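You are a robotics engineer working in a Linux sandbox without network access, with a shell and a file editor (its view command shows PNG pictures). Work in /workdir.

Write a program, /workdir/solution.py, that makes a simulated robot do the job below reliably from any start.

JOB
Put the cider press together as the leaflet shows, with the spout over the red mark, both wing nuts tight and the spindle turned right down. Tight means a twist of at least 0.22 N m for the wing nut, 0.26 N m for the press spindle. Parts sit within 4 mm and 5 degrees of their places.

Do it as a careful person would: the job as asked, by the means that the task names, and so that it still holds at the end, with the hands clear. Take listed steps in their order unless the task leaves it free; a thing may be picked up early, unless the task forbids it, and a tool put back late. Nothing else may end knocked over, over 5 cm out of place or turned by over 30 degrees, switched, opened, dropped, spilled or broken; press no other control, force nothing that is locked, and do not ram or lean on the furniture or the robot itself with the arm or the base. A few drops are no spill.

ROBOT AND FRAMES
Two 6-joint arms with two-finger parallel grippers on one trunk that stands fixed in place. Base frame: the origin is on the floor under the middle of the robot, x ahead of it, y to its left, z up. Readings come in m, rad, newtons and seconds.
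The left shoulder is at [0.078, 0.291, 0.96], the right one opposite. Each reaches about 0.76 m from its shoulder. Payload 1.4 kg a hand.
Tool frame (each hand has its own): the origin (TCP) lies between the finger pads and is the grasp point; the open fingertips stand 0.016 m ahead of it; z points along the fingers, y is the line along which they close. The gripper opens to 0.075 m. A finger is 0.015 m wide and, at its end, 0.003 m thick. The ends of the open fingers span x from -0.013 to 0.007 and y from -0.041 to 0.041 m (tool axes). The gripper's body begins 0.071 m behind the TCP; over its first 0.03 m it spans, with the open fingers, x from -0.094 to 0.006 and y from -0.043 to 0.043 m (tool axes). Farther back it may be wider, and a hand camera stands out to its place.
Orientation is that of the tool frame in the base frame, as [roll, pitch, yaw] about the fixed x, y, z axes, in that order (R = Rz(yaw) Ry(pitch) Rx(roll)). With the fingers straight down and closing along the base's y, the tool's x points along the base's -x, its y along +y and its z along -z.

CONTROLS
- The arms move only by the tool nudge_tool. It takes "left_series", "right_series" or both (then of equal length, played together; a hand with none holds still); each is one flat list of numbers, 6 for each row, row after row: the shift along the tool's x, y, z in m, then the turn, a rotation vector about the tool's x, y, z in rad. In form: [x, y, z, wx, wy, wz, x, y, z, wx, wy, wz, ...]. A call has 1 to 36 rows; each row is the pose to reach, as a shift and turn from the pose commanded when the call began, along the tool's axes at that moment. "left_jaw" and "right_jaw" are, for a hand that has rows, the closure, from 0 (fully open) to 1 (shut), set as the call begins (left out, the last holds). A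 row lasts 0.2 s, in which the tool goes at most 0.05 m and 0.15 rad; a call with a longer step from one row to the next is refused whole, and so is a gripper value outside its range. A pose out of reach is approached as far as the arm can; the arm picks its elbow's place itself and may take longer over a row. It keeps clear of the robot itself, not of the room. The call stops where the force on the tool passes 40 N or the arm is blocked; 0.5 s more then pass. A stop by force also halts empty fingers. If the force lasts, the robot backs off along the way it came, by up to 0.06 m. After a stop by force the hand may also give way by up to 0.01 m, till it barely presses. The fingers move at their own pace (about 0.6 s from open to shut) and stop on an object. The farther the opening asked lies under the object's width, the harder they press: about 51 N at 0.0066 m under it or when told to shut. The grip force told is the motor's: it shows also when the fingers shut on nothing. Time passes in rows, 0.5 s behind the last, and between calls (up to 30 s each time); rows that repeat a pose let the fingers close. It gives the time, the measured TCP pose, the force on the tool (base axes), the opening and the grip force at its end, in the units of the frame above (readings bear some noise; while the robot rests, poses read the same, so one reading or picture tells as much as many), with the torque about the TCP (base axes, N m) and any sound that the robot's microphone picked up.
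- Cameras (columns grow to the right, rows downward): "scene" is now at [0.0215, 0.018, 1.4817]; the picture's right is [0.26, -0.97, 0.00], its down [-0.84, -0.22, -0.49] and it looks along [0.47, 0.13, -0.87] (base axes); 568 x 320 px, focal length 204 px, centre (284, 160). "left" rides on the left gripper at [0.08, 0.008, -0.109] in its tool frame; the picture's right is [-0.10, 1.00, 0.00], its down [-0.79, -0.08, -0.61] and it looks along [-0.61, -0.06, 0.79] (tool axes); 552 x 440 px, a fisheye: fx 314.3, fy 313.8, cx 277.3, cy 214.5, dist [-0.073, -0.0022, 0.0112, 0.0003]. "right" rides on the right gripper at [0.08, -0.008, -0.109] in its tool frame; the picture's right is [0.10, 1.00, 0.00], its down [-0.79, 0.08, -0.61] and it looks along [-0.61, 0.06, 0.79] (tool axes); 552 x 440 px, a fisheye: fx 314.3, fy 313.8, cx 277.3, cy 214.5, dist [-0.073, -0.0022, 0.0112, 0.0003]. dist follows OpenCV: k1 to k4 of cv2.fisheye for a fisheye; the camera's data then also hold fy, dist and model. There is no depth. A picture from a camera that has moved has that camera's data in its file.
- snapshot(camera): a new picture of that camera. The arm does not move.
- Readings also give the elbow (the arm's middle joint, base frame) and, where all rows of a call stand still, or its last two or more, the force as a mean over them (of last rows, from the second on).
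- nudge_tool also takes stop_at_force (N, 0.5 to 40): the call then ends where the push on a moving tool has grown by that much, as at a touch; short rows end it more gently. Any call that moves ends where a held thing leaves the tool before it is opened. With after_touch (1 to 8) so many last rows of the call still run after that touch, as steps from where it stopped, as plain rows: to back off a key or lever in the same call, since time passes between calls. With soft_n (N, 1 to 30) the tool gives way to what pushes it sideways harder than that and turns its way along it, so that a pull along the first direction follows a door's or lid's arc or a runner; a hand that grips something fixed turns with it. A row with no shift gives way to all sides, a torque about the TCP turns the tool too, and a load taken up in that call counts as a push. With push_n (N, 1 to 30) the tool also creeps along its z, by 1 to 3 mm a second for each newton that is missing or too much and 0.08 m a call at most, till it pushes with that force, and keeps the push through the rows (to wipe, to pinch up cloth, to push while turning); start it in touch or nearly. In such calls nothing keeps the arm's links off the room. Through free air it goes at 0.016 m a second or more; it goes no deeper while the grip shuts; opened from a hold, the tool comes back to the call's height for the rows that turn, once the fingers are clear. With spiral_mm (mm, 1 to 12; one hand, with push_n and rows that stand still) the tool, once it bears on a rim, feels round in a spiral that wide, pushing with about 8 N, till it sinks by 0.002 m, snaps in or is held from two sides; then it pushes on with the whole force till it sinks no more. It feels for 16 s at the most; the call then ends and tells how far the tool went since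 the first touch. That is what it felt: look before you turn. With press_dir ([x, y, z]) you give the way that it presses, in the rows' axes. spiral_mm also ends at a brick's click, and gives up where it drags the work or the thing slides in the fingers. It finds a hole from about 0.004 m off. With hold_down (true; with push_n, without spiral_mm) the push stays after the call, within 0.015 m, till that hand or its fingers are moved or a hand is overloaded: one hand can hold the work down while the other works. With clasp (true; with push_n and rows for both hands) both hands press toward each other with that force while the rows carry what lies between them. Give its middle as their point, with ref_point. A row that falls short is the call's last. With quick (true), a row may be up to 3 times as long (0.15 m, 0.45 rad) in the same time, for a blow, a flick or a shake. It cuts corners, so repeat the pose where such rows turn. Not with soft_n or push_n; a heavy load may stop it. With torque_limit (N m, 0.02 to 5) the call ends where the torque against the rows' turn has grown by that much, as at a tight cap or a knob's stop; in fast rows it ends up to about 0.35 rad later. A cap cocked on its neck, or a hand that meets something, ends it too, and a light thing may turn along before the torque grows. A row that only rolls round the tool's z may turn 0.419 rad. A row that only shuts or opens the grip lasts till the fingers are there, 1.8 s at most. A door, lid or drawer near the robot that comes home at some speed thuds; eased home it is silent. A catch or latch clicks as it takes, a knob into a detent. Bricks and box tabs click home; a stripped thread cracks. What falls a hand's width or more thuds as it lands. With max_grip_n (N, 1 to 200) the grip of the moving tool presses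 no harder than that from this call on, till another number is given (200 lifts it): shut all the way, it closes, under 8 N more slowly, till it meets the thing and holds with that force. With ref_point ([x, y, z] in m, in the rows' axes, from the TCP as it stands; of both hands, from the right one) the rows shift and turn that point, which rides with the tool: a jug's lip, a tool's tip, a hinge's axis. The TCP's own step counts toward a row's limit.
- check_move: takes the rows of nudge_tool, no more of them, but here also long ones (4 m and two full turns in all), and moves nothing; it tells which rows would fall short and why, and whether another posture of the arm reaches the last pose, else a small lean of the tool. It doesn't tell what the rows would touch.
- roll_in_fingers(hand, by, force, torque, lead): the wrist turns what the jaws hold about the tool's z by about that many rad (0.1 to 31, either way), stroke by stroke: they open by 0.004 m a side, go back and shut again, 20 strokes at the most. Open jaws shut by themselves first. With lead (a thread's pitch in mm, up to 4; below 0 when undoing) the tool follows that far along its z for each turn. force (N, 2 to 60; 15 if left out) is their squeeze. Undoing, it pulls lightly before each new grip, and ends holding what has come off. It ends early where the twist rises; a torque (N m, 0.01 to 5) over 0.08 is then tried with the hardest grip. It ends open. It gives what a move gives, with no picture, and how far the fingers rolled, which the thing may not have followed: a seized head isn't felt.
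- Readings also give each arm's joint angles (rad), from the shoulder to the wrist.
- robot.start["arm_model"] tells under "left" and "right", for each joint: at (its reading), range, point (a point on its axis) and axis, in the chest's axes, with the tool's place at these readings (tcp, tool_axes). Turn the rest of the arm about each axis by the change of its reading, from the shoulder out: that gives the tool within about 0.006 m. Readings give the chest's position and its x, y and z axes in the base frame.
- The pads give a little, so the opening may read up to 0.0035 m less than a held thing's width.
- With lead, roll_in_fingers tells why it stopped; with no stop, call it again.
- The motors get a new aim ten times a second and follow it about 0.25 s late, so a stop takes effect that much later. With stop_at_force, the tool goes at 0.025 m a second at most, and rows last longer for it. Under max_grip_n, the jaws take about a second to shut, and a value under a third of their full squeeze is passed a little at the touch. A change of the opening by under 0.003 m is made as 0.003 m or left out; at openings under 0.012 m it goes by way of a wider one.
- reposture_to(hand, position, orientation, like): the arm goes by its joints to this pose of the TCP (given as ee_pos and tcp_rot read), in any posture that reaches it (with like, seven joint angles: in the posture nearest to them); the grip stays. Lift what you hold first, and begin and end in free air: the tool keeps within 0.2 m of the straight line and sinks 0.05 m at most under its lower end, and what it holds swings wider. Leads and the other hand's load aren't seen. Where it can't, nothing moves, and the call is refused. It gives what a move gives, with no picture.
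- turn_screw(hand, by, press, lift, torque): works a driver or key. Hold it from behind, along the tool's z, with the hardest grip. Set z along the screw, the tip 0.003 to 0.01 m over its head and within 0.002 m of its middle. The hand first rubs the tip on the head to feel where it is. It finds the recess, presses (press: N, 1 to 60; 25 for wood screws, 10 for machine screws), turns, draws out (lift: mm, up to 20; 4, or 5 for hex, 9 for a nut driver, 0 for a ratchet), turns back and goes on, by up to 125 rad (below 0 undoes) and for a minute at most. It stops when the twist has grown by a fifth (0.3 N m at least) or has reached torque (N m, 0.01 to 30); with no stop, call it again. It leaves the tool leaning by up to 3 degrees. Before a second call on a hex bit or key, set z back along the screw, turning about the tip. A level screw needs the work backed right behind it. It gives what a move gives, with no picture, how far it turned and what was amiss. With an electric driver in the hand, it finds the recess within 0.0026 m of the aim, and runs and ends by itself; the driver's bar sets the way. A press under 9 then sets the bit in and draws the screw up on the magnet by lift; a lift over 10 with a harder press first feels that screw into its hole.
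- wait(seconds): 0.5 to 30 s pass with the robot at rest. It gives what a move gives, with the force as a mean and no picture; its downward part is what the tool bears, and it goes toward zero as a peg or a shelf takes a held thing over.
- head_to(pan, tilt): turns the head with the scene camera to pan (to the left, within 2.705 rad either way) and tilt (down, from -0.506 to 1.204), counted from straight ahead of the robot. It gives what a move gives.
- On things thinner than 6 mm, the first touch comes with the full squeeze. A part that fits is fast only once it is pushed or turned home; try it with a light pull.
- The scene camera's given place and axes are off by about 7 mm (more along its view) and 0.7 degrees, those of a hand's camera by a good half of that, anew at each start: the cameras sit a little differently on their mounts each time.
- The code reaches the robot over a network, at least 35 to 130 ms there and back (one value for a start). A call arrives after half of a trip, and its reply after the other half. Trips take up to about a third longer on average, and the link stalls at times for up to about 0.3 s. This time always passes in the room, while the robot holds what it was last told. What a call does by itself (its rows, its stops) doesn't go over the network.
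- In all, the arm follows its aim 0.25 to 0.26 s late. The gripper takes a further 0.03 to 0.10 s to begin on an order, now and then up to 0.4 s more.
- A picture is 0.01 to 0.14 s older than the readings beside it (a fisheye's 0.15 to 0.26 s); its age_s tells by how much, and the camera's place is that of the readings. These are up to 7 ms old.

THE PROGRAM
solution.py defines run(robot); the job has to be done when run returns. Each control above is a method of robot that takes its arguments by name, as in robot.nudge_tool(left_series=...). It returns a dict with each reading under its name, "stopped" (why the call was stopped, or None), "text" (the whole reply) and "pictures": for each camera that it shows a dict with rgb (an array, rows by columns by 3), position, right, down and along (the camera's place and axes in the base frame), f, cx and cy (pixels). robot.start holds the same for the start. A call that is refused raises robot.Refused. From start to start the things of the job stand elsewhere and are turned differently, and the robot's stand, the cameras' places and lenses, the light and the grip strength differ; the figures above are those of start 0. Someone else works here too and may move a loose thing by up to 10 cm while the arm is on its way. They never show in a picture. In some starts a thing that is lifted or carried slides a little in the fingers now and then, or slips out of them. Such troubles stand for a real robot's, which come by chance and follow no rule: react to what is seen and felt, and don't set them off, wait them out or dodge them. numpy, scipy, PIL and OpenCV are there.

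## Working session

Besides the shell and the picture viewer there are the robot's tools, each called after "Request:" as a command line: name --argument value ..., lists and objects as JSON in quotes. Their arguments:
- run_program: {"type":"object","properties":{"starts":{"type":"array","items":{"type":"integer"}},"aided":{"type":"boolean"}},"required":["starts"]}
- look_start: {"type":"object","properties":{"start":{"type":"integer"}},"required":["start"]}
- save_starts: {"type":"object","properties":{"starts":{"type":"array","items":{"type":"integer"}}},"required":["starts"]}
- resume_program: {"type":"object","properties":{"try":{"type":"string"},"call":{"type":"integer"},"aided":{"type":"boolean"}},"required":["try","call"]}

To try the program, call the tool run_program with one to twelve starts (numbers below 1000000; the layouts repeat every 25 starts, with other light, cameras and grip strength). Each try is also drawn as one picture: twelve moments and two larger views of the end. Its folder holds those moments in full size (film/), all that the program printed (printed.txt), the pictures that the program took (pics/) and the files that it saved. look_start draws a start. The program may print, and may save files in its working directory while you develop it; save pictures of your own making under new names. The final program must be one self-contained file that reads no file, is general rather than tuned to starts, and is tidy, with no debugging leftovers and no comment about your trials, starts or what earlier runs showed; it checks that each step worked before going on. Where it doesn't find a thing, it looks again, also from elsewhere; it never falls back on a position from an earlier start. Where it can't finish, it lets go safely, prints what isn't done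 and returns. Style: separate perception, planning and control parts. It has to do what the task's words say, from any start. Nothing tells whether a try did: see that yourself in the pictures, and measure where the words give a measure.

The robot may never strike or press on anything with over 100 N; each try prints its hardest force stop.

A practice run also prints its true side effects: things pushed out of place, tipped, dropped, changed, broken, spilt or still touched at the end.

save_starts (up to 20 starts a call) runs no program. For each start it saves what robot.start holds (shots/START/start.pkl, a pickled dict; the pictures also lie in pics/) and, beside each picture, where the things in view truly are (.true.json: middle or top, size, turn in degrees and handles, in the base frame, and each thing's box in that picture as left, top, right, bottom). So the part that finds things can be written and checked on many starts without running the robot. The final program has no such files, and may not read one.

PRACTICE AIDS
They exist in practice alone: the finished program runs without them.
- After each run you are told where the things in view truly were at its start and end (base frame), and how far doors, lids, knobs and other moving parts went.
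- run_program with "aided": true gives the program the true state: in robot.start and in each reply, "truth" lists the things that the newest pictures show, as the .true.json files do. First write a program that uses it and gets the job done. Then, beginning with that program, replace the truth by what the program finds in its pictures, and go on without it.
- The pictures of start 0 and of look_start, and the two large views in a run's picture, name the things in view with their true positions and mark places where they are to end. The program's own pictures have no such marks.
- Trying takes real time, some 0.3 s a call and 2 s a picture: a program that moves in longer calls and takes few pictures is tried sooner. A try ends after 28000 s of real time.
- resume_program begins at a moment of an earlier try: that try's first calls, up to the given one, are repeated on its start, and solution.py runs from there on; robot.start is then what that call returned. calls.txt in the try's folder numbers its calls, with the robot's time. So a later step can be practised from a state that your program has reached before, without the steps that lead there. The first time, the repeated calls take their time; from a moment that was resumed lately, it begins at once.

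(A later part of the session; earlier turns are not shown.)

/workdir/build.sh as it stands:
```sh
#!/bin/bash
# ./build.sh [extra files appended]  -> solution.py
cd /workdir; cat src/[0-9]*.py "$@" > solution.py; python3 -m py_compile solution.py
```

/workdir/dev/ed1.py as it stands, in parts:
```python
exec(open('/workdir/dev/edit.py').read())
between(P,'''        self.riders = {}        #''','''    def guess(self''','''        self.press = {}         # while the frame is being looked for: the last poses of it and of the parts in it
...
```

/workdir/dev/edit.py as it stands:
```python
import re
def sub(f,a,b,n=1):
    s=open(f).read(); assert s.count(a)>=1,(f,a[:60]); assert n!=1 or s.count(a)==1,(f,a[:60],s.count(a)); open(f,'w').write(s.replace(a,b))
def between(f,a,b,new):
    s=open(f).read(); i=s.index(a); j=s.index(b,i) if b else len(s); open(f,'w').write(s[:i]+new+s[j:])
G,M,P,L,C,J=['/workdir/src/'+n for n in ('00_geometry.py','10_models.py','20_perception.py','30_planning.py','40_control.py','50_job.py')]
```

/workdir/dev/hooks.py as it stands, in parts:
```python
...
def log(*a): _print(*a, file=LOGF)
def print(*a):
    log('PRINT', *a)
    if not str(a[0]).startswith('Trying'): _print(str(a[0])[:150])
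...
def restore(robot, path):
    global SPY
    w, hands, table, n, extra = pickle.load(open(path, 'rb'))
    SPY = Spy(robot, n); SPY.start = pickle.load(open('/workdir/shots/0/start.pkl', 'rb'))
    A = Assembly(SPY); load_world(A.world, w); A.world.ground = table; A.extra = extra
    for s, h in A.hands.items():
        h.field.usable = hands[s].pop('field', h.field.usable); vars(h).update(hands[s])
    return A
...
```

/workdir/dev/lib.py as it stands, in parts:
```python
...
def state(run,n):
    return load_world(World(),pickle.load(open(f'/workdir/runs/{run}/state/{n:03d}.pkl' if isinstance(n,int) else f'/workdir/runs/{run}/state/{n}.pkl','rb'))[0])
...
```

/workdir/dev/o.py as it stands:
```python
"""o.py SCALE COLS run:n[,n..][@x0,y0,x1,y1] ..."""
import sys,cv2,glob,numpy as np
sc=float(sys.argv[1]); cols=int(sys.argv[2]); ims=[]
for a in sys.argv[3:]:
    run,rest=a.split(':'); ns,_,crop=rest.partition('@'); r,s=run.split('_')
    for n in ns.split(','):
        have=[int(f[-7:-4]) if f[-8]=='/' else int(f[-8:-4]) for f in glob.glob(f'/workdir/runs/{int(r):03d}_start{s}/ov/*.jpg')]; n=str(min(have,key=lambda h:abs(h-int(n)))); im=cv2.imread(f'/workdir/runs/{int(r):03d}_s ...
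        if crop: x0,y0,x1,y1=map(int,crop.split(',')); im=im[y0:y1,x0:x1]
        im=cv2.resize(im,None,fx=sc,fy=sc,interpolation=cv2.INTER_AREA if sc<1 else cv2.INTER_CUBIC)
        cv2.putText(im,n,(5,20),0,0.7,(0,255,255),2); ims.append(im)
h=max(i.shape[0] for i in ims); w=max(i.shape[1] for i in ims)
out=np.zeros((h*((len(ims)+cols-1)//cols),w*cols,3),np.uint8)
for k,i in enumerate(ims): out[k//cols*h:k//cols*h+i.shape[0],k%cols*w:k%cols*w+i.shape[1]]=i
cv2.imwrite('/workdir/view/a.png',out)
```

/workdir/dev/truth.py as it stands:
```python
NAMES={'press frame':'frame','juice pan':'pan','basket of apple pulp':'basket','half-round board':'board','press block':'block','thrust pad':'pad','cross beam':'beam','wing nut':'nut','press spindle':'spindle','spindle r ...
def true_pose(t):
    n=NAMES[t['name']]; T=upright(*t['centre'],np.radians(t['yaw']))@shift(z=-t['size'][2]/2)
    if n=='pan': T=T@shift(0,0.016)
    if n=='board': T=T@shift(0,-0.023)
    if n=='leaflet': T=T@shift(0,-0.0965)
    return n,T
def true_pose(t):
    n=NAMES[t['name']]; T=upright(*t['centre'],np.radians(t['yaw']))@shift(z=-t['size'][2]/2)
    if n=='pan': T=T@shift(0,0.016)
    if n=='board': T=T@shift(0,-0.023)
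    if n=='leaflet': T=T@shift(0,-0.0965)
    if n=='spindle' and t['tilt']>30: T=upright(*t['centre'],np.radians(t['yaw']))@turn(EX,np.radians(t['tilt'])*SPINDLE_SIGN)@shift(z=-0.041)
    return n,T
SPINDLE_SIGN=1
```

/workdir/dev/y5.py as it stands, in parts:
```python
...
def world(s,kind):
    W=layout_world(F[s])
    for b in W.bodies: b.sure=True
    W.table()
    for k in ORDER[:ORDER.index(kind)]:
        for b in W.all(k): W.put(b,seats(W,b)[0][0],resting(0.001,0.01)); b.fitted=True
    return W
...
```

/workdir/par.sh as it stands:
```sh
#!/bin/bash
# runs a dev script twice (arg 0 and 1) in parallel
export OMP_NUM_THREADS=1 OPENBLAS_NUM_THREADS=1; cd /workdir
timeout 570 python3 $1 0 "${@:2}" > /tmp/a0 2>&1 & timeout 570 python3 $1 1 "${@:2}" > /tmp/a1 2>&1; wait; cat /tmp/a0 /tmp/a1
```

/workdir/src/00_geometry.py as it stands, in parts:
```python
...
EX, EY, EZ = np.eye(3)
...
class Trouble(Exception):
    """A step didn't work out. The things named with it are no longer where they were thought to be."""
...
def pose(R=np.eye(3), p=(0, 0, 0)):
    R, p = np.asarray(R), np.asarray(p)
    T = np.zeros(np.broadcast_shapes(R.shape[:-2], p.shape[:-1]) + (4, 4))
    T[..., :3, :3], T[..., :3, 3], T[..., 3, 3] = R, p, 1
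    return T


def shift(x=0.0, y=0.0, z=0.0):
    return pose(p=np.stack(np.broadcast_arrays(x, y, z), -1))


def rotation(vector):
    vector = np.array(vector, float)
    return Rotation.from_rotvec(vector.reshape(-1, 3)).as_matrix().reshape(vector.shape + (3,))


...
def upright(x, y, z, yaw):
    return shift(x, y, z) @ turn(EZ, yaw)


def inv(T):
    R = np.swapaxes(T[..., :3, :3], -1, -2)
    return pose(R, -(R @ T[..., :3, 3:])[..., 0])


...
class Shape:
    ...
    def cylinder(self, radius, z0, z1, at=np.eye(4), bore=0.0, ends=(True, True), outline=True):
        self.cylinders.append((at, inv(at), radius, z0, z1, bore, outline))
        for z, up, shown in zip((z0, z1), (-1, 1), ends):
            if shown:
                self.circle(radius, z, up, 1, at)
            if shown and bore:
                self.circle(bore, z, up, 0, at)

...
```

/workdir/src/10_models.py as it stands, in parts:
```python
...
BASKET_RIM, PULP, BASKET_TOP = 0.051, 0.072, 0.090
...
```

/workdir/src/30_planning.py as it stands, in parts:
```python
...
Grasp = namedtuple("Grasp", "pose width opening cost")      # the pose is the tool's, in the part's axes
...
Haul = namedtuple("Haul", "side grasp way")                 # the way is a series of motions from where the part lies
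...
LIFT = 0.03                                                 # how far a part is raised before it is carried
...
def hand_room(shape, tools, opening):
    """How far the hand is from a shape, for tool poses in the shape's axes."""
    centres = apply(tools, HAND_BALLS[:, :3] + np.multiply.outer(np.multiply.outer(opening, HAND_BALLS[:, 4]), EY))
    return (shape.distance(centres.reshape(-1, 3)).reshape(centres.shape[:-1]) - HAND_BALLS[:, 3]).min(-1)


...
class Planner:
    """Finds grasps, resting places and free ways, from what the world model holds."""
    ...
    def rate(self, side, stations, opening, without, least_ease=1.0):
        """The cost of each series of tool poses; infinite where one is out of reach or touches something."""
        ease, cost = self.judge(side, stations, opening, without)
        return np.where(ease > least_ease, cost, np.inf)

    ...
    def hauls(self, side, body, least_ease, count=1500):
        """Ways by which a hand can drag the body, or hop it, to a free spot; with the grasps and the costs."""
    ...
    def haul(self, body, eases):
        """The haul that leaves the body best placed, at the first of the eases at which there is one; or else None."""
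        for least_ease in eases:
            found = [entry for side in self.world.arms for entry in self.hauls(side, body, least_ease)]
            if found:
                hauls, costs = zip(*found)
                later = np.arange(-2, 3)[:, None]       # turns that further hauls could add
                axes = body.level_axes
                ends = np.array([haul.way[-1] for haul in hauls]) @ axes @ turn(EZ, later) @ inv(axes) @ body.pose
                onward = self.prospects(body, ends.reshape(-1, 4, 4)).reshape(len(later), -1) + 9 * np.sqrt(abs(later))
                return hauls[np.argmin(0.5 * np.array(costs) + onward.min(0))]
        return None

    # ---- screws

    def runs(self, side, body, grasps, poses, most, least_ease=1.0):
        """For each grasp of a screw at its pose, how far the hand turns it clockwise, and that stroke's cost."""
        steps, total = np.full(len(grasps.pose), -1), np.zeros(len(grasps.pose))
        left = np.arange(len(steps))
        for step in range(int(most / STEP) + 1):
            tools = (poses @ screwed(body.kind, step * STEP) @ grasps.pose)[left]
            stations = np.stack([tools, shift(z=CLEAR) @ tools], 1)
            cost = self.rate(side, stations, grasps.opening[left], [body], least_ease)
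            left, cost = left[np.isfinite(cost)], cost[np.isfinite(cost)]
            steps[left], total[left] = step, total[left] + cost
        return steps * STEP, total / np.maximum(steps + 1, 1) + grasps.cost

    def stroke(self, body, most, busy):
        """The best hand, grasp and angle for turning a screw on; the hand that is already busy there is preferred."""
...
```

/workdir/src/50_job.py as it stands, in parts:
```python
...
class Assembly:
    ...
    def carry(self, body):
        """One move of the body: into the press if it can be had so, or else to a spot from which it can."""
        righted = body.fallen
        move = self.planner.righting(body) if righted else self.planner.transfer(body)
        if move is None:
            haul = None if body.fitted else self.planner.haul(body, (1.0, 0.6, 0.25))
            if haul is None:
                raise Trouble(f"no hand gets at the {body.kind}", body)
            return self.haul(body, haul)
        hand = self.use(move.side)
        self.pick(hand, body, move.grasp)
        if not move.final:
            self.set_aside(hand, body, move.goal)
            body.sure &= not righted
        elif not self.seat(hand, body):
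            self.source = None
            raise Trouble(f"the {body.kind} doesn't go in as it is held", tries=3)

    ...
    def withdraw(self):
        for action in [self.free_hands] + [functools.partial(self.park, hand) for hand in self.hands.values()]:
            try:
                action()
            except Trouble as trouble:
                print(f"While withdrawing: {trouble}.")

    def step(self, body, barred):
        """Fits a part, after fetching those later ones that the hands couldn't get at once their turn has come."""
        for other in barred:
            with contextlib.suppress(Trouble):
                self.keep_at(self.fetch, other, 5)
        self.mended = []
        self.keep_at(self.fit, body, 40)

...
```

View /workdir/view/a.png

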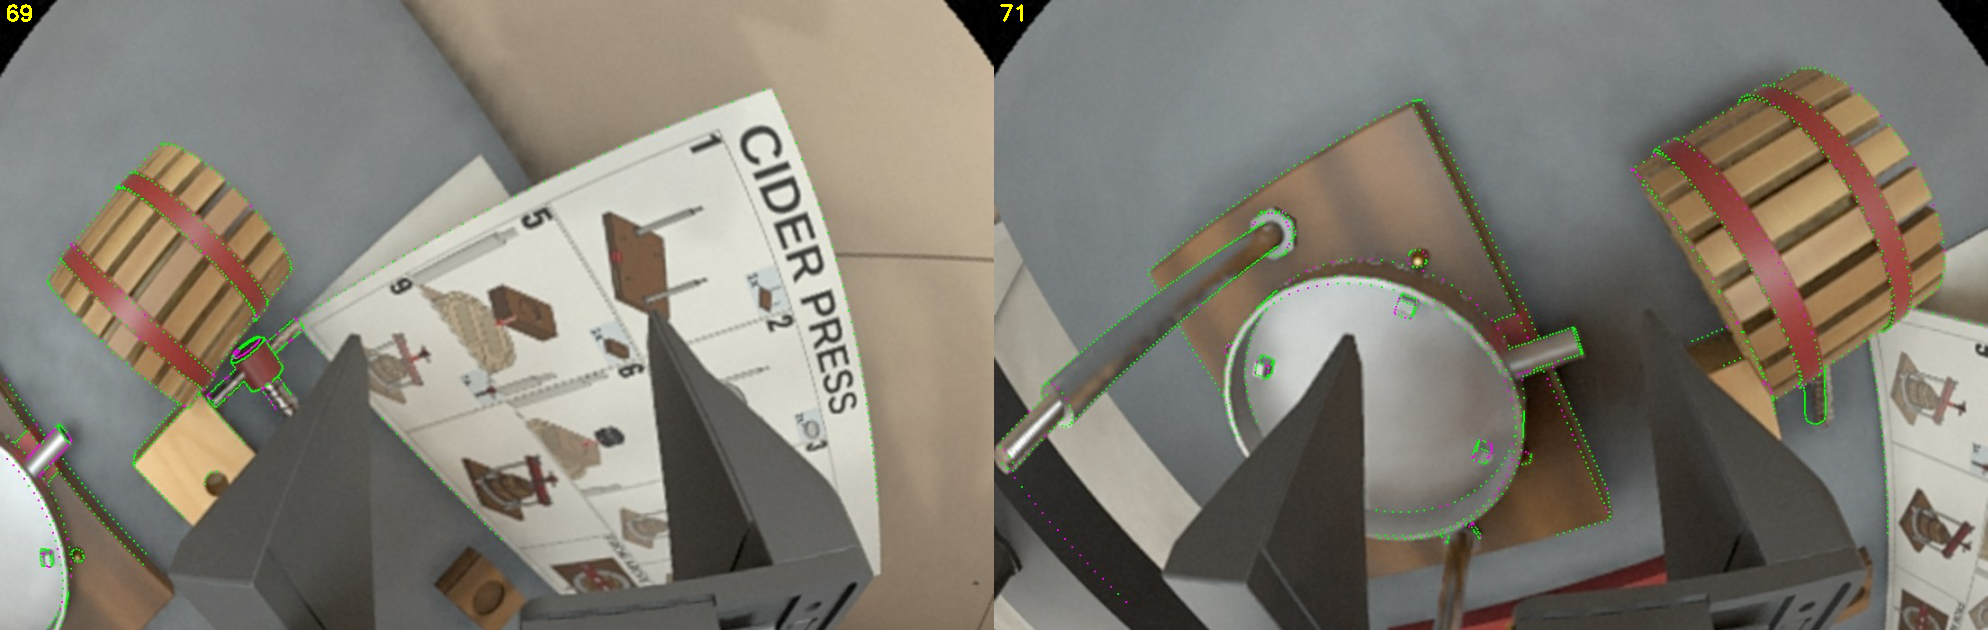

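```bash
cd /workdir && cat dev/p11.py; sed -n 176,224p src/10_models.py; cat dev/fake.py | head -70
```

```text
"""fallen parts, offline: p11.py par kind count"""
exec(open('/workdir/dev/fake.py').read())
import traceback,builtins
F=truth_files(); kind=sys.argv[2]
for trial in range(int(sys.argv[3]))[int(sys.argv[1])::2]:
    rng=np.random.default_rng(trial); k=1 if trial==0 else int(rng.integers(25)); L=lies_of(kind)[fallen(kind,lies_of(kind))]; lie=L[(trial+1)%len(L)]
    A=fake_assembly(F[k]); W=A.world; b=W[kind]
    for o in W.parts()[:W.parts().index(b)]: W.put(o,seats(W,o)[0][0],resting(0.001,0.01)); o.fitted=True
    c=W['frame'].pose[:2,3]
    b.pose=rng.choice(A.planner.free_spots(b,3000,(c-0.25,c+0.25),lie[None])); t=time.time(); at=b.pose[:2,3].round(2)
    def survey(*a):
        T=last[0]; L=lies_of(kind); up=T[2,:3]; c=apply(T,b.shape.middle); L=np.vstack([L,L@turn(EZ,np.pi)]) if kind!='board' else L
        i=0 if tilt_of(T)<(RIGHTS_ITSELF[kind]+1)*DEG and kind!='spindle' else np.argmax(L[:,2,:3]@up+0.25*(np.arange(len(L))==(kind=="spindle")))
        P=upright(c[0],c[1],TABLE,np.arange(72)*5*DEG)@L[i]
        W.put(b,P[gap(P,T)[1].argmin()],resting(0.001,0.01)); b.sure=True; A.log.append(f'>{tilt_of(T)/DEG:.0f}>{tilt_of(L[i])/DEG:.0f} ')
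    last=[None]; fg=A.finder.forget
    def forget(o): last[0]=o.pose; fg(o)
    A.finder.forget=forget; A.survey=survey; A.screw_down=lambda b:True
    def print(*a):
        if A.log[-1:]!=[m:='!'+a[0][14:40]]: A.log.append(m)
    try: A.keep_at(A.fit,b,12)
    except Trouble: A.log.append('XXX')
    builtins.print(trial,k,at,f'{tilt_of(lie)/DEG:.0f}',''.join(m[:2]+' ' if m[0]=='H' else m for m in A.log),f'{time.time()-t:.0f}s',flush=True)
    leaflet=("grey", [(x, 0.154 * t, 0.265 * t) for x in np.linspace(-0.2, 0.2, 9) for t in (0.1, 0.5, 0.9)]))

# The share of its edges that a picture shows of a part that is clearly there.
CLEARLY = dict(frame=0.52, pan=0.42, basket=0.48, board=0.57, block=0.62, pad=0.58, beam=0.6, nut=0.42, spindle=0.42,
               rest=0.62, leaflet=0.6)

# How a part may come to lie on the table, other than upright: turned by so many degrees about its x or its y.
TIPPED = dict(basket=[(90, 0)], board=[(90, 0), (126, 0), (180, 0), (-137, 0)], block=[(90, 0), (0, 90)], pad=[(90, 0)],
              beam=[(90, 0)], nut=[(90, 0), (122.5, 0), (180, 0)], spindle=[(84, 0), (180, 0)])

# From up to so many degrees a part falls back into a lie from which it can be fitted.
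RIGHTS_ITSELF = dict(basket=38, board=55, block=55, pad=41, beam=50, nut=43, spindle=128)


def grounded(kind, turns):
    """The poses of a part that is turned so, touches the plane z = 0 and has its middle over the origin."""
    shape = SHAPES[kind]
    return np.array([shift(*-apply(T, shape.middle)[:2], -min(apply(T, shape.samples[:, 0])[:, 2].min(), 0)) @ T
                     for T in turns])


def lies_of(kind, most=180):
    """The ways in which a part lies on the table: upright, then tipped, by so many degrees at the most."""
    turns = [(x, y, 0) for x, y in [(0, 0)] + TIPPED.get(kind, [])]
    return grounded(kind, pose(rotation(np.clip(turns, -most, most) * DEG)))


def fallen(kind, T):
    """Whether a part in that lie has to be turned over before it can be fitted. The spindle may lie on its side."""
    return tilt_of(T) > 2 if kind == "spindle" else tipped(T)


def usual_lies_of(kind):
    return lies_of(kind)[~fallen(kind, lies_of(kind))]


def all_lies_of(kind):
    """The ways in which a part lies, also with one side raised: on the table, the frame's base or about its seat."""
    lies, slants = lies_of(kind), np.array([-28, -14, 14, 28]) * DEG
    turns = [slant @ pose(lie[:3, :3]) for lie in lies for axis in (EX, EY) for slant in turn(axis, slants)]
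    slanted, seat = grounded(kind, turns), shift(z=SEATED[kind])
    return np.vstack([lies, slanted, shift(z=BASE_TOP) @ lies, seat @ lies, seat @ slanted[:8]])


def propped(kind, T):
    """Whether a part in that lie would need more than the table under it."""
    return (np.abs((shift(z=-TABLE) @ T)[..., None, 2, :] - lies_of(kind)[:, 2]) @ [1, 1, 1, 10]).min(-1) > 0.15


"""kinematic stand-in: perfect perception, no physics"""
exec(open('/workdir/dev/lib.py').read())
class Fake:
    Refused=RuntimeError
    def __init__(s):
        s.start=start_data(0); s.T={k:read_tool(s.start,k) for k in ('left','right')}; s.w={'left':OPEN,'right':OPEN}; s.t=0; s.n=0; s.looks=0; s.width=0
    def reply(s):
        r=dict(stopped=None,time=s.t,text='')
        for k,T in s.T.items(): r.update({k+'_ee_pos':T[:3,3],k+'_tcp_rot':Rotation.from_matrix(T[:3,:3]).as_euler('xyz'),k+'_force':[0,0,0],k+'_moment':[0,0,0],k+'_gripper_width':s.w[k]})
        return r
    def nudge_tool(s,**k):
        side='left' if 'left_series' in k else 'right'; rows=np.array(k[side+'_series']).reshape(-1,6); assert len(rows)<=36
        P=s.T[side]@from_twist(np.vstack([np.zeros(6),rows])); d,a=gap(P[:-1],P[1:]); assert d.max()<0.05 and a.max()<0.15,(d.max(),a.max())
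        m=Kinematics(side).ideal_joints(P)[1].min(); assert m>-0.001,m
        s.T[side]=P[-1]; s.t+=0.2*len(rows)+0.6; s.n+=1
        if side+'_jaw' in k: s.w[side]=max(OPEN*(1-k[side+'_jaw']),s.width if k[side+'_jaw']==1 else 0)
        return s.reply()
def fake_assembly(f):
    r=Fake(); A=Assembly(r); W=A.world
    for t in pickle.load(open(f,'rb')):
        n,T=true_pose(t); b=[b for b in W.all(n) if b.pose is None][0]; W.put(b,T,resting(0.001,0.01)); b.sure=True
    W.table()
    for side,h in A.hands.items():
        r.T[side]=h.arm.overhead(0.22,0.5*h.arm.sign,1.06); h._read(r.reply()); h.aim=h.reading; W.mounts[side]=h.nominal_mount
    def observe(*d):
        r.looks+=1
        for b in W.known(): b.support=0.8
    W.observe=W.learn=observe; W.doubt=lambda *a:0; W.try_fit=lambda *a:(None,None,0.0);  A.picture=lambda h:1
    pinch,pick,twist=A.pinch,A.pick,A.twist; A.log=[]; A.strokes=0
    def p(hand,body,grasp,*a): r.width=grasp.width; return pinch(hand,body,grasp,*a)
    def q(hand,body,grasp,*a): A.log.append(hand.side[0]+f'{180-tilt_of(body.pose@grasp.pose)/DEG:.0f}'); return pick(hand,body,grasp,*a)
    def t(hand,body,*a): A.strokes+=1; return twist(hand,body,*a)[0], W.place_of(body)[2,3]-TABLE<THREADS[body.kind].home+0.0005
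    def h(body,hl):
        D=hl.way[-1]; m=apply(body.pose,body.shape.middle); A.log.append(f"H{hl.side[0]}{body.kind[:2]}w{hl.grasp.width*1e3:.0f}c{hl.grasp.cost:.1f}{'^' if hl.way[1,2,3]>0.01 else '_'}{norm(apply(D,m)-m)*100:.0f}/{yaw_of(D)/DEG:.0f} "); return haul(body,hl)
    haul=A.haul; A.pinch,A.pick,A.twist,A.haul=p,q,t,h; W.choose=lambda n,p,b,poses,sp,base=None: W.put(b,poses[0],sp,base)
    return A
```

```bash
cd /workdir && time ./par.sh dev/p11.py basket 30 | cut -c1-200
```

```text
0 1 [0.31 0.46] 90 Hl l66>0>0 l22 13s
2 20 [0.59 0.34] 90 r90>0>0 r38 5s
4 18 [0.63 0.16] 90 !no hand gets at the basket>90>90 !no hand gets at the basket>90>90 !no hand gets at the basket>90>90 !no hand gets at the basket>90>90 !no hand gets at the basket>90>90 !no hand g
6 11 [0.51 0.28] 90 l73>0>0 l22 16s
8 17 [0.57 0.29] 90 Hl l66>0>0 l22 15s
10 19 [0.53 0.32] 90 !no hand gets at the basket>90>90 !no hand gets at the basket>90>90 !no hand gets at the basket>90>90 !no hand gets at the basket>90>90 !no hand gets at the basket>90>90 !no hand 
12 15 [0.35 0.4 ] 90 Hl Hl Hl Hl Hl Hl Hl Hl l62>0>0 l8 63s
14 3 [0.55 0.38] 90 Hl l77>0>0 l8 15s
16 13 [0.33 0.32] 90 Hl l66>0>0 l8 16s
18 22 [0.48 0.36] 90 Hl l52>0>0 l8 13s
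20 22 [0.51 0.33] 90 l79>0>0 l8 10s
22 19 [0.66 0.26] 90 Hl Hl r90>0>0 l8 28s
24 9 [0.52 0.43] 90 l73>0>0 l8 5s
26 21 [0.51 0.25] 90 l66>0>0 l8 5s
28 16 [0.53 0.39] 90 l73>0>0 l8 7s
1 11 [0.48 0.38] 90 Hl r90!no free way for the right r81!no free way for the right r95!no free way for the right l52>0>0 l22 322s
3 20 [0.59 0.26] 90 l66>0>0 l8 5s
5 16 [0.4  0.47] 90 Hl Hl Hl Hl Hl !no hand gets at the basket>90>90 Hl l81>0>0 l8 55s
7 23 [0.42 0.31] 90 Hl l52>0>0 l7 13s
9 10 [0.59 0.31] 90 !no hand gets at the basket>90>90 !no hand gets at the basket>90>90 !no hand gets at the basket>90>90 !no hand gets at the basket>90>90 !no hand gets at the basket>90>90 !no hand g
real	9m30.030s
user	15m9.417s
sys	0m15.302s
```

```bash
cd /workdir && grep -n "BASKET" src/10_models.py | head; grep -n "level_axes" -A8 src/20_perception.py | head -30; cat dev/r5.py; grep -n "def restore_at" -A22 dev/hooks.py; cat dev/full.py; ls runs/043_start303/state | head -60; sed -n 66,76p runs/043_start303/calls.txt | cut -c1-100
```

```text
8:BASKET_RIM, PULP, BASKET_TOP = 0.051, 0.072, 0.090
47:    S.cylinder(0.0545, 0, BASKET_TOP - 0.0004, bore=0.0473)
235:    basket=round_pinches(20, BASKET_RIM, 0.082, 0.007),
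270:    def level_axes(self):
271-        """The base frame's axes at the middle of the thing, which lies at rest."""
272-        return pose(p=apply(self.pose, self.shape.middle))
273-
274-
275-def resting(lateral, yaw, height=0.0001, tilt=0.001):
276-    """The spread of the pose of a thing that stands on something."""
277-    return np.array([lateral, lateral, height, tilt, tilt, yaw])
278-
--
349:        A = adjoint(inv(body.pose) @ body.level_axes if axes is None else axes)
350-        self.covariance[body.block, body.block] += A @ np.diag(np.square(spread)) @ A.T
351-
352-    def take(self, body, side, grasp):
353-        """The fingers have shut on the body, and so have centred and squared it between them."""
354-        miss = to_twist(inv(self.tool(side)) @ body.pose @ grasp.pose) * [1, 0, 1, 0, 1, 0]
355-        self.put(body, from_twist(miss) @ inv(grasp.pose), [0.0003] * 3 + [0.008] * 3)
356-        body.hand, body.width, body.fitted, body.lies = side, grasp.width, False, lies_of(body.kind)
357-        self.slide(body, 0.001, 0.03)
--
370:                slope[other.block] = adjoint(inv(other.pose) @ body.level_axes)
371-        self.covariance += slope @ np.diag(resting(lateral, yaw, 0, 0) ** 2) @ slope.T
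372-
373-    def jostle(self, lateral):
374-        """Allows for a shift of the press, and for one that large of each part that lies loose in it."""
375-        self.shake(self["frame"], 0.0007, 0.007)
376-        for body in self.known():
377-            if body.fitted and body.kind in STACK:
378-                yaw = 0.5 * lateral / body.shape.radius + 0.005 * (body.kind == "block")


def run(robot):
    try:
        A = restore_at(robot, '041_start289', 'survey73', 88)
        A.step(A.world['basket'], [])
        A.step(A.world['board'], [])
        A.withdraw()
    except Exception: log(traceback.format_exc()); print(traceback.format_exc()[-350:])
125:def restore_at(robot, run, saved, n):
126-    """resume at call n - 1, where n is a snapshot's number; the commanded pose is taken to be the reading"""
127-    A = restore(robot, f'/workdir/runs/{run}/state/{saved}.pkl'); SPY.n = n - 1
128-    d, name, _ = pickle.load(open(f'/workdir/runs/{run}/state/{n:03d}.pkl', 'rb')); load_world(A.world, d); A.busy = name
129-    for h in A.hands.values(): h._read(robot.start); h.aim = h.reading
130-    return A


def run(robot):
    try: begin(robot).build()
    except Exception: log(traceback.format_exc()); print(traceback.format_exc()[-150:])
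    import resource; log('rss', resource.getrusage(0).ru_maxrss // 1024)
010.pkl
012.pkl
014.pkl
016.pkl
019.pkl
021.pkl
023.pkl
025.pkl
028.pkl
032.pkl
035.pkl
039.pkl
041.pkl
043.pkl
045.pkl
050.pkl
052.pkl
054.pkl
057.pkl
061.pkl
067.pkl
069.pkl
071.pkl
074.pkl
076.pkl
078.pkl
081.pkl
083.pkl
085.pkl
088.pkl
090.pkl
092.pkl
095.pkl
097.pkl
099.pkl
102.pkl
104.pkl
106.pkl
109.pkl
111.pkl
113.pkl
115.pkl
118.pkl
120.pkl
123.pkl
125.pkl
127.pkl
130.pkl
132.pkl
134.pkl
137.pkl
139.pkl
141.pkl
144.pkl
146.pkl
149.pkl
151.pkl
153.pkl
155.pkl
157.pkl
66 143.6 s nudge_tool
67 143.7 s snapshot
68 153.9 s nudge_tool
69 154.0 s snapshot
70 158.1 s nudge_tool
71 158.2 s snapshot
72 172.4 s nudge_tool
73 177.1 s nudge_tool
74 177.2 s snapshot
75 183.3 s nudge_tool
76 183.4 s snapshot
```

```bash
cd /workdir && cat > /tmp/e1.py <<'E'
exec(open('/workdir/dev/edit.py').read())
sub(M,'BASKET_RIM, PULP, BASKET_TOP = 0.051, 0.072, 0.090','BASKET_RIM, BASKET_SIDE, PULP, BASKET_TOP = 0.051, 0.0545, 0.072, 0.090')
sub(M,'S.cylinder(0.0545, 0,','S.cylinder(BASKET_SIDE, 0,')
sub(L,'''                return hauls[np.argmin(0.5 * np.array(costs) + onward.min(0))]
        return None
''','''                return hauls[np.argmin(0.5 * np.array(costs) + onward.min(0))]
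        return self.toppling(body) if body.kind == "basket" and body.fallen else None

    def toppling(self, body, count=20000):
        """The haul by which shut fingers, hooked over its rim, pull a fallen basket onto its bottom; or else None."""
        pivot = upright(*body.pose[:2, 3], body.pose[2, 3] - BASKET_SIDE, np.arctan2(*body.pose[1::-1, 2]))
        crest = np.array([BASKET_TOP, 0, 2 * BASKET_SIDE])
        tips = crest + self.rng.uniform([0.003, 0, -0.016], [0.02, 0, -0.012], (count, 3))
        hooks = pose(rotation(self.rng.uniform(-np.pi, np.pi, (count, 3))), tips) @ shift(z=-0.016)
        hooks = inv(body.pose) @ pivot @ hooks[(hooks[:, 2, 2] < -0.6) & (hooks[:, 0, 2] < 0.65)]
        hooks = hooks[np.abs(hand_room(body.shape, hooks, 0.0) - 0.003) < 0.001]
        way = pivot @ pose(p=rotation(np.outer(np.linspace(0, -0.9, 7), EY)) @ crest - crest) @ inv(pivot)
        tools = way @ (body.pose @ hooks)[:, None]
        stations = np.hstack([tools, shift(z=LIFT) @ tools[:, [0, -1]]])
        costs = {side: self.rate(side, stations, 0.0, [body]) for side in self.world.arms}
        least, side, index = min((cost.min(), side, cost.argmin()) for side, cost in costs.items())
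        return Haul(side, Grasp(hooks[index], 0.001, 0.0, 0.0), way) if least < np.inf else None
''')
sub(J,'''raise Trouble(f"no hand gets at the {body.kind}", body)''','''raise Trouble(f"no hand gets at the {body.kind}", body, tries=4)''')
E
python /tmp/e1.py; grep -n "0.0545" src/*.py; cat > dev/a34.py <<'E'
exec(open('/workdir/dev/lib.py').read())
run='043_start303'
W=state(run,'survey71'); b=W['basket']; P=Planner(W)
t=time.time(); h=P.toppling(b); print(time.time()-t); print(h.side, b.pose@h.grasp.pose, h.way[:,:3,3])
E
python dev/a34.py; cat > dev/r5.py <<'E'


def run(robot):
    try:
        A = restore(robot, '/workdir/runs/043_start303/state/survey71.pkl')
        A.step(A.world['basket'], [])
        A.step(A.world['board'], [])
        A.withdraw()
    except Exception: log(traceback.format_exc()); print(traceback.format_exc()[-350:])
E
./build.sh dev/hooks.py dev/r5.py
```

```text
src/10_models.py:8:BASKET_RIM, BASKET_SIDE, PULP, BASKET_TOP = 0.051, 0.0545, 0.072, 0.090
src/10_models.py:51:        S.cylinder(0.0561, z0, z1, bore=0.0545)
0.08570170402526855
left [[-0.236 -0.817  0.526  0.672]
 [-0.915  0.005 -0.403  0.236]
 [ 0.326 -0.577 -0.749  0.85 ]
 [ 0.     0.     0.     1.   ]] [[ 0.    -0.     0.   ]
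 [-0.017 -0.002  0.012]
 [-0.036 -0.005  0.022]
 [-0.056 -0.008  0.028]
 [-0.077 -0.011  0.032]
 [-0.098 -0.014  0.032]
 [-0.118 -0.016  0.029]]
```

Request:
resume_program --try "043_start303" --call 71 --aided true

```text
start 303: the program ran to its end; ended at 251 s after 31 calls; force stops 0; side effects: none; picture: runs/044_start303/film.png
truly, at the start (base frame, m): press frame middle [0.404, 0.216, 0.844], turned 85.0 degrees; juice pan middle [0.445, 0.586, 0.752], turned 155.0 degrees; basket of apple pulp middle [0.61, 0.364, 0.785], turned -138.0 degrees; half-round board middle [0.376, -0.088, 0.756], turned 162.0 degrees; half-round board middle [0.532, -0.127, 0.756], turned -85.0 degrees; press block middle [0.622, -0.12, 0.751], turned -3.0 degrees; thrust pad middle [0.296, -0.203, 0.751], turned -98.0 degrees; cross beam middle [0.372, -0.002, 0.749], turned -2.0 degrees; wing nut middle [0.289, -0.071, 0.75], turned -58.0 degrees; wing nut middle [0.384, -0.188, 0.75], turned -177.0 degrees; press spindle middle [0.626, 0.11, 0.751], turned 176.0 degrees
truly, at the end (base frame, m): press frame middle [0.404, 0.216, 0.844], turned 85.0 degrees; juice pan middle [0.417, 0.213, 0.778], turned 82.0 degrees; basket of apple pulp middle [0.55, 0.216, 0.808], turned -147.0 degrees; half-round board middle [0.376, -0.088, 0.756], turned 162.0 degrees; half-round board middle [0.532, -0.127, 0.756], turned -85.0 degrees; press block middle [0.622, -0.12, 0.751], turned -3.0 degrees; thrust pad middle [0.296, -0.203, 0.751], turned -98.0 degrees; cross beam middle [0.372, -0.002, 0.749], turned -2.0 degrees; wing nut middle [0.289, -0.071, 0.75], turned -58.0 degrees; wing nut middle [0.384, -0.188, 0.75], turned -177.0 degrees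; press spindle middle [0.626, 0.11, 0.751], turned 176.0 degrees; spindle rest middle [0.557, 0.106, 0.757], turned -91.0 degrees; leaflet middle [0.765, -0.07, 0.873], turned -89.0 degrees
ose) - 0.6])
  File "solution.py", line 1588, in free_spots
    poses = upright(x, y, TABLE, yaw) @ self.rng.choice(lies, len(x))
```

```bash
cd /workdir && cut -c1-230 runs/044_start303/log.txt; L=$(ls runs/044_start303/ov | sed 's/.jpg//' | sed 's/^0*//' | tr '\n' ',' | sed 's/,$//'); python dev/o.py 0.5 4 44_303:$L
```

```text
> straighten pan False [-0.6 -0.2 26.3] yaw -2 tilt 0.1  
> righting basket from 90 NONE 
> haul basket l w1 lean 31 c0.0 hop [-118.3  -16.5   29.3] 0.0 (7s)
#72 173s l n33 [ 44.6 165.   -5.7] [-22.5  44.1 144.6] {'jaw': 1.0} F [-10   0  -1] M [0.01, -0.04, 0.01] w 0.0   
  see#73 fra0.75 lea0.92(1.1mm,0.1) bas0.40(1.1mm,0.1) res0.83 spi0.46(3.6mm,1.2) 0.9s
#74 176s l n3 [-1.7  9.  11. ] [-0.2  0.4 -0.3]  F [10  2  0] M [0.06, 0.02, -0.04] w 0.0   
#75 177s l n4 [-4.   4.3 11.5] [0.4 0.2 0.1]  F [-10  -1   1] M [0.07, 0.02, -0.01] w 0.0   
#76 178s l n2 [-0.9  0.8  1.4] [ 0.  -0.2  0.1]  F [ 1 -1  2] M [0.01, 0.03, 0.0] w 0.0   
#77 179s l n2 [-0.8  0.6  0.8] [-0.  -0.2  0. ]  F [6 2 0] M [-0.02, 0.07, 0.0] w 0.0   
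  see#78 fra0.85 lea0.89 bas0.36 res0.83 spi0.44 0.6s
#79 181s l n2 [-1.2 -2.8  0.7] [ 0.4 -0.4  0.1]  F [5 0 1] M [0.04, 0.01, 0.02] w 0.0   
#80 182s l n2 [-0.2  0.8  0.3] [-0.2  0.  -0.1]  F [5 1 0] M [0.02, 0.06, -0.01] w 0.0   
#81 183s l n1 [0. 0. 0.] [0. 0. 0.] {'max_grip_n': 5, 'jaw': 1.0} F [2 0 0] M [0.01, 0.02, 0.01] w 0.0   
#82 184s l n1 [0. 0. 0.] [0. 0. 0.] {'max_grip_n': 200, 'jaw': 1.0} F [ 2  0 -1] M [-0.02, 0.0, 0.03] w 0.0   
#83 187s l n15 [ 24.7  98.4 -70.1] [-0.1 -0.1 -0. ]  F [2 1 0] M [-0.08, -0.03, 0.01] w 0.0   
#84 188s l n2 [ 1.3 -3.7 -0.5] [ 0.9  0.4 -0.2]  F [-4  0  0] M [0.05, -0.01, 0.03] w 0.0   
#85 189s l n1 [0. 0. 0.] [0. 0. 0.] {'jaw': 1.0} F [-1  0  0] M [0.02, 0.0, 0.02] w 0.0   
#86 190s l n5 [  8.7 -13.5 -25.7] [ 0.  -0.1 -0.1]  F [-1  0 -2] M [0.03, -0.03, -0.03] w 0.0   
  see#87 fra0.70(1.9mm,0.2) lea0.84(1.4mm,0.0) pan0.65(2.5mm,0.9) bas0.14 res0.90(4.5mm,1.4) spi0.42 1.9s
!! haul: the basket isn't where it should be
PRINT Trying again: the basket isn't where it should be.
#88 197s l n18 [  43.6  -63.4 -126.4] [ -2.8 -10.7 105.5]  F [-8  1 -4] M [-0.06, -0.08, -0.01] w 0.0   
#89 200s l n13 [ 77.1 -33.8  93.2] [-16.8  15.3  66.9] {'jaw': 0.0} F [ 5 -3  2] M [-0.04, 0.05, 0.0] w 74.9   
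  see#90 fra0.64(1.2mm,0.2) lea0.91(2.4mm,0.2) pan0.00(1.1mm,0.2) bea0.82 res0.65(1.7mm,0.1) boa0.86 spi0.30(1.9mm,0.2) 0.7s
> search #90 left FLP.BRBBBSPNN [ 46  22 104] (3s)
#91 208s l n22 [  15.5 -131.8  -71.6] [  19.9   21.4 -128.6] {'jaw': 0.0} F [ 6 -2  1] M [0.02, -0.03, -0.06] w 74.9   
  see#92 fra0.54 lea0.94 pan0.65 bea0.94 res0.94 blo0.79 spi0.49 0.1s
> search #92 left FLP.BRBBBSPNN [ 32   8 101] (2s)
#93 218s l n27 [-142.1  -27.   -18.1] [  0.2   5.5 158.6] {'jaw': 0.0} F [-7  2 -3] M [0.02, -0.04, 0.07] w 74.9   
  see#94 fra0.70 lea0.95 pan0.56 bea0.74 res0.51 boa0.90 spi0.25 0.6s
> search #94 left FLP.BRBBBSPNN [ 48  32 108] (3s)
#95 224s l n15 [-181.9 -156.4  -43.3] [ -3.7   9.2 -81.9] {'jaw': 0.0} F [ 3 -3  1] M [-0.05, -0.01, -0.02] w 74.9   
  see#96 fra0.62 lea0.84 pan0.61 bea0.88 res0.86 boa0.78 blo0.77 spi0.50 pad0.83 nut0.58 nut0.46 0.2s
> search #96 left FLP.BRBBBSPNN [ 20  10 107] (2s)
#97 230s l n12 [-73.2 307.5 117.8] [15.8 -6.2 12.2] {'jaw': 0.0} F [-5  0  0] M [0.02, 0.09, 0.03] w 74.9   
  see#98 fra0.65 pan0.57 bea0.76 res0.56 boa0.77 boa0.75 spi0.11 nut0.53 0.6s
> search #98 left FLP.BRBBBSPNN [ 38  44 103] (2s)
#99 235s l n11 [-86.5 -16.  -11.8] [  2.6 -24.2  56.4] {'jaw': 0.0} F [7 3 1] M [0.02, 0.06, 0.0] w 74.9   
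  see#100 fra0.58 lea0.74 pan0.51 bea0.88 res0.22 boa0.77 blo0.76 spi0.26 nut0.44 0.6s
> search #100 left FLPbBRBBBSPNN [ 51  45 102] (14s)
#101 251s l n7 [-127.4   93.9   16. ] [-11.2  12.4  25.1] {'jaw': 0.0} F [-8  1 -4] M [-0.05, 0.01, 0.03] w 74.9   
  see#102 fra0.66 lea0.72 pan0.49 bas0.57 bea0.86 res0.90 boa0.64 blo0.77 spi0.38 0.2s
> search #102 left FLPBBRBBBSPNN [ 59  31 112] (10s)
== saved survey102 call 102
> survey done at 251s real 163 cpu 51 
> straighten pan False [-0.3  2.9 26.4] yaw -2 tilt 0.1 TRUE [-1  3 26] yaw -3 tilt 0 
Traceback (most recent call last):
  File "solution.py", line 2691, in run
    A.step(A.world['basket'], [])
    ~~~~~~^^^^^^^^^^^^^^^^^^^^^^^
  File "solution.py", line 2530, in step
    self.keep_at(self.fit, body, 40)
    ~~~~~~~~~~~~^^^^^^^^^^^^^^^^^^^^
  File "solution.py", line 2644, in g
    try: r = f(s, *a, **k)
             ~^^^^^^^^^^^^
  File "solution.py", line 2478, in keep_at
    if task(body):
       ~~~~^^^^^^
  File "solution.py", line 2496, in fit
    self.carry(body)
    ~~~~~~~~~~^^^^^^
  File "solution.py", line 2371, in carry
    move = self.planner.righting(body) if righted else self.planner.transfer(body)
           ~~~~~~~~~~~~~~~~~~~~~^^^^^^
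  File "solution.py", line 2644, in g
    try: r = f(s, *a, **k)
             ~^^^^^^^^^^^^
  File "solution.py", line 1645, in righting
    grasps, spots = grasps_of(body.kind, WEAK), self.higher_lies(body, 400)
                                                ~~~~~~~~~~~~~~~~^^^^^^^^^^^
  File "solution.py", line 1599, in higher_lies
    spots = self.free_spots(body, count, YARD, lies[tilt_of(lies) < tilt_of(body.pose) - 0.6])
  File "solution.py", line 1588, in free_spots
    poses = upright(x, y, TABLE, yaw) @ self.rng.choice(lies, len(x))
                                        ~~~~~~~~~~~~~~~^^^^^^^^^^^^^^
  File "numpy/random/_generator.pyx", line 869, in numpy.random._generator.Generator.choice
ValueError: a cannot be empty unless no samples are taken

PRINT ose) - 0.6])
  File "solution.py", line 1588, in free_spots
    poses = upright(x, y, TABLE, yaw) @ self.rng.choice(lies, len(x))
                                        ~~~~~~~~~~~~~~~^^^^^^^^^^^^^^
  File "numpy/random/_generator.pyx", line 869, in numpy.random._generator.Generator.choice
ValueError: a cannot be empty unless no samples are taken
```

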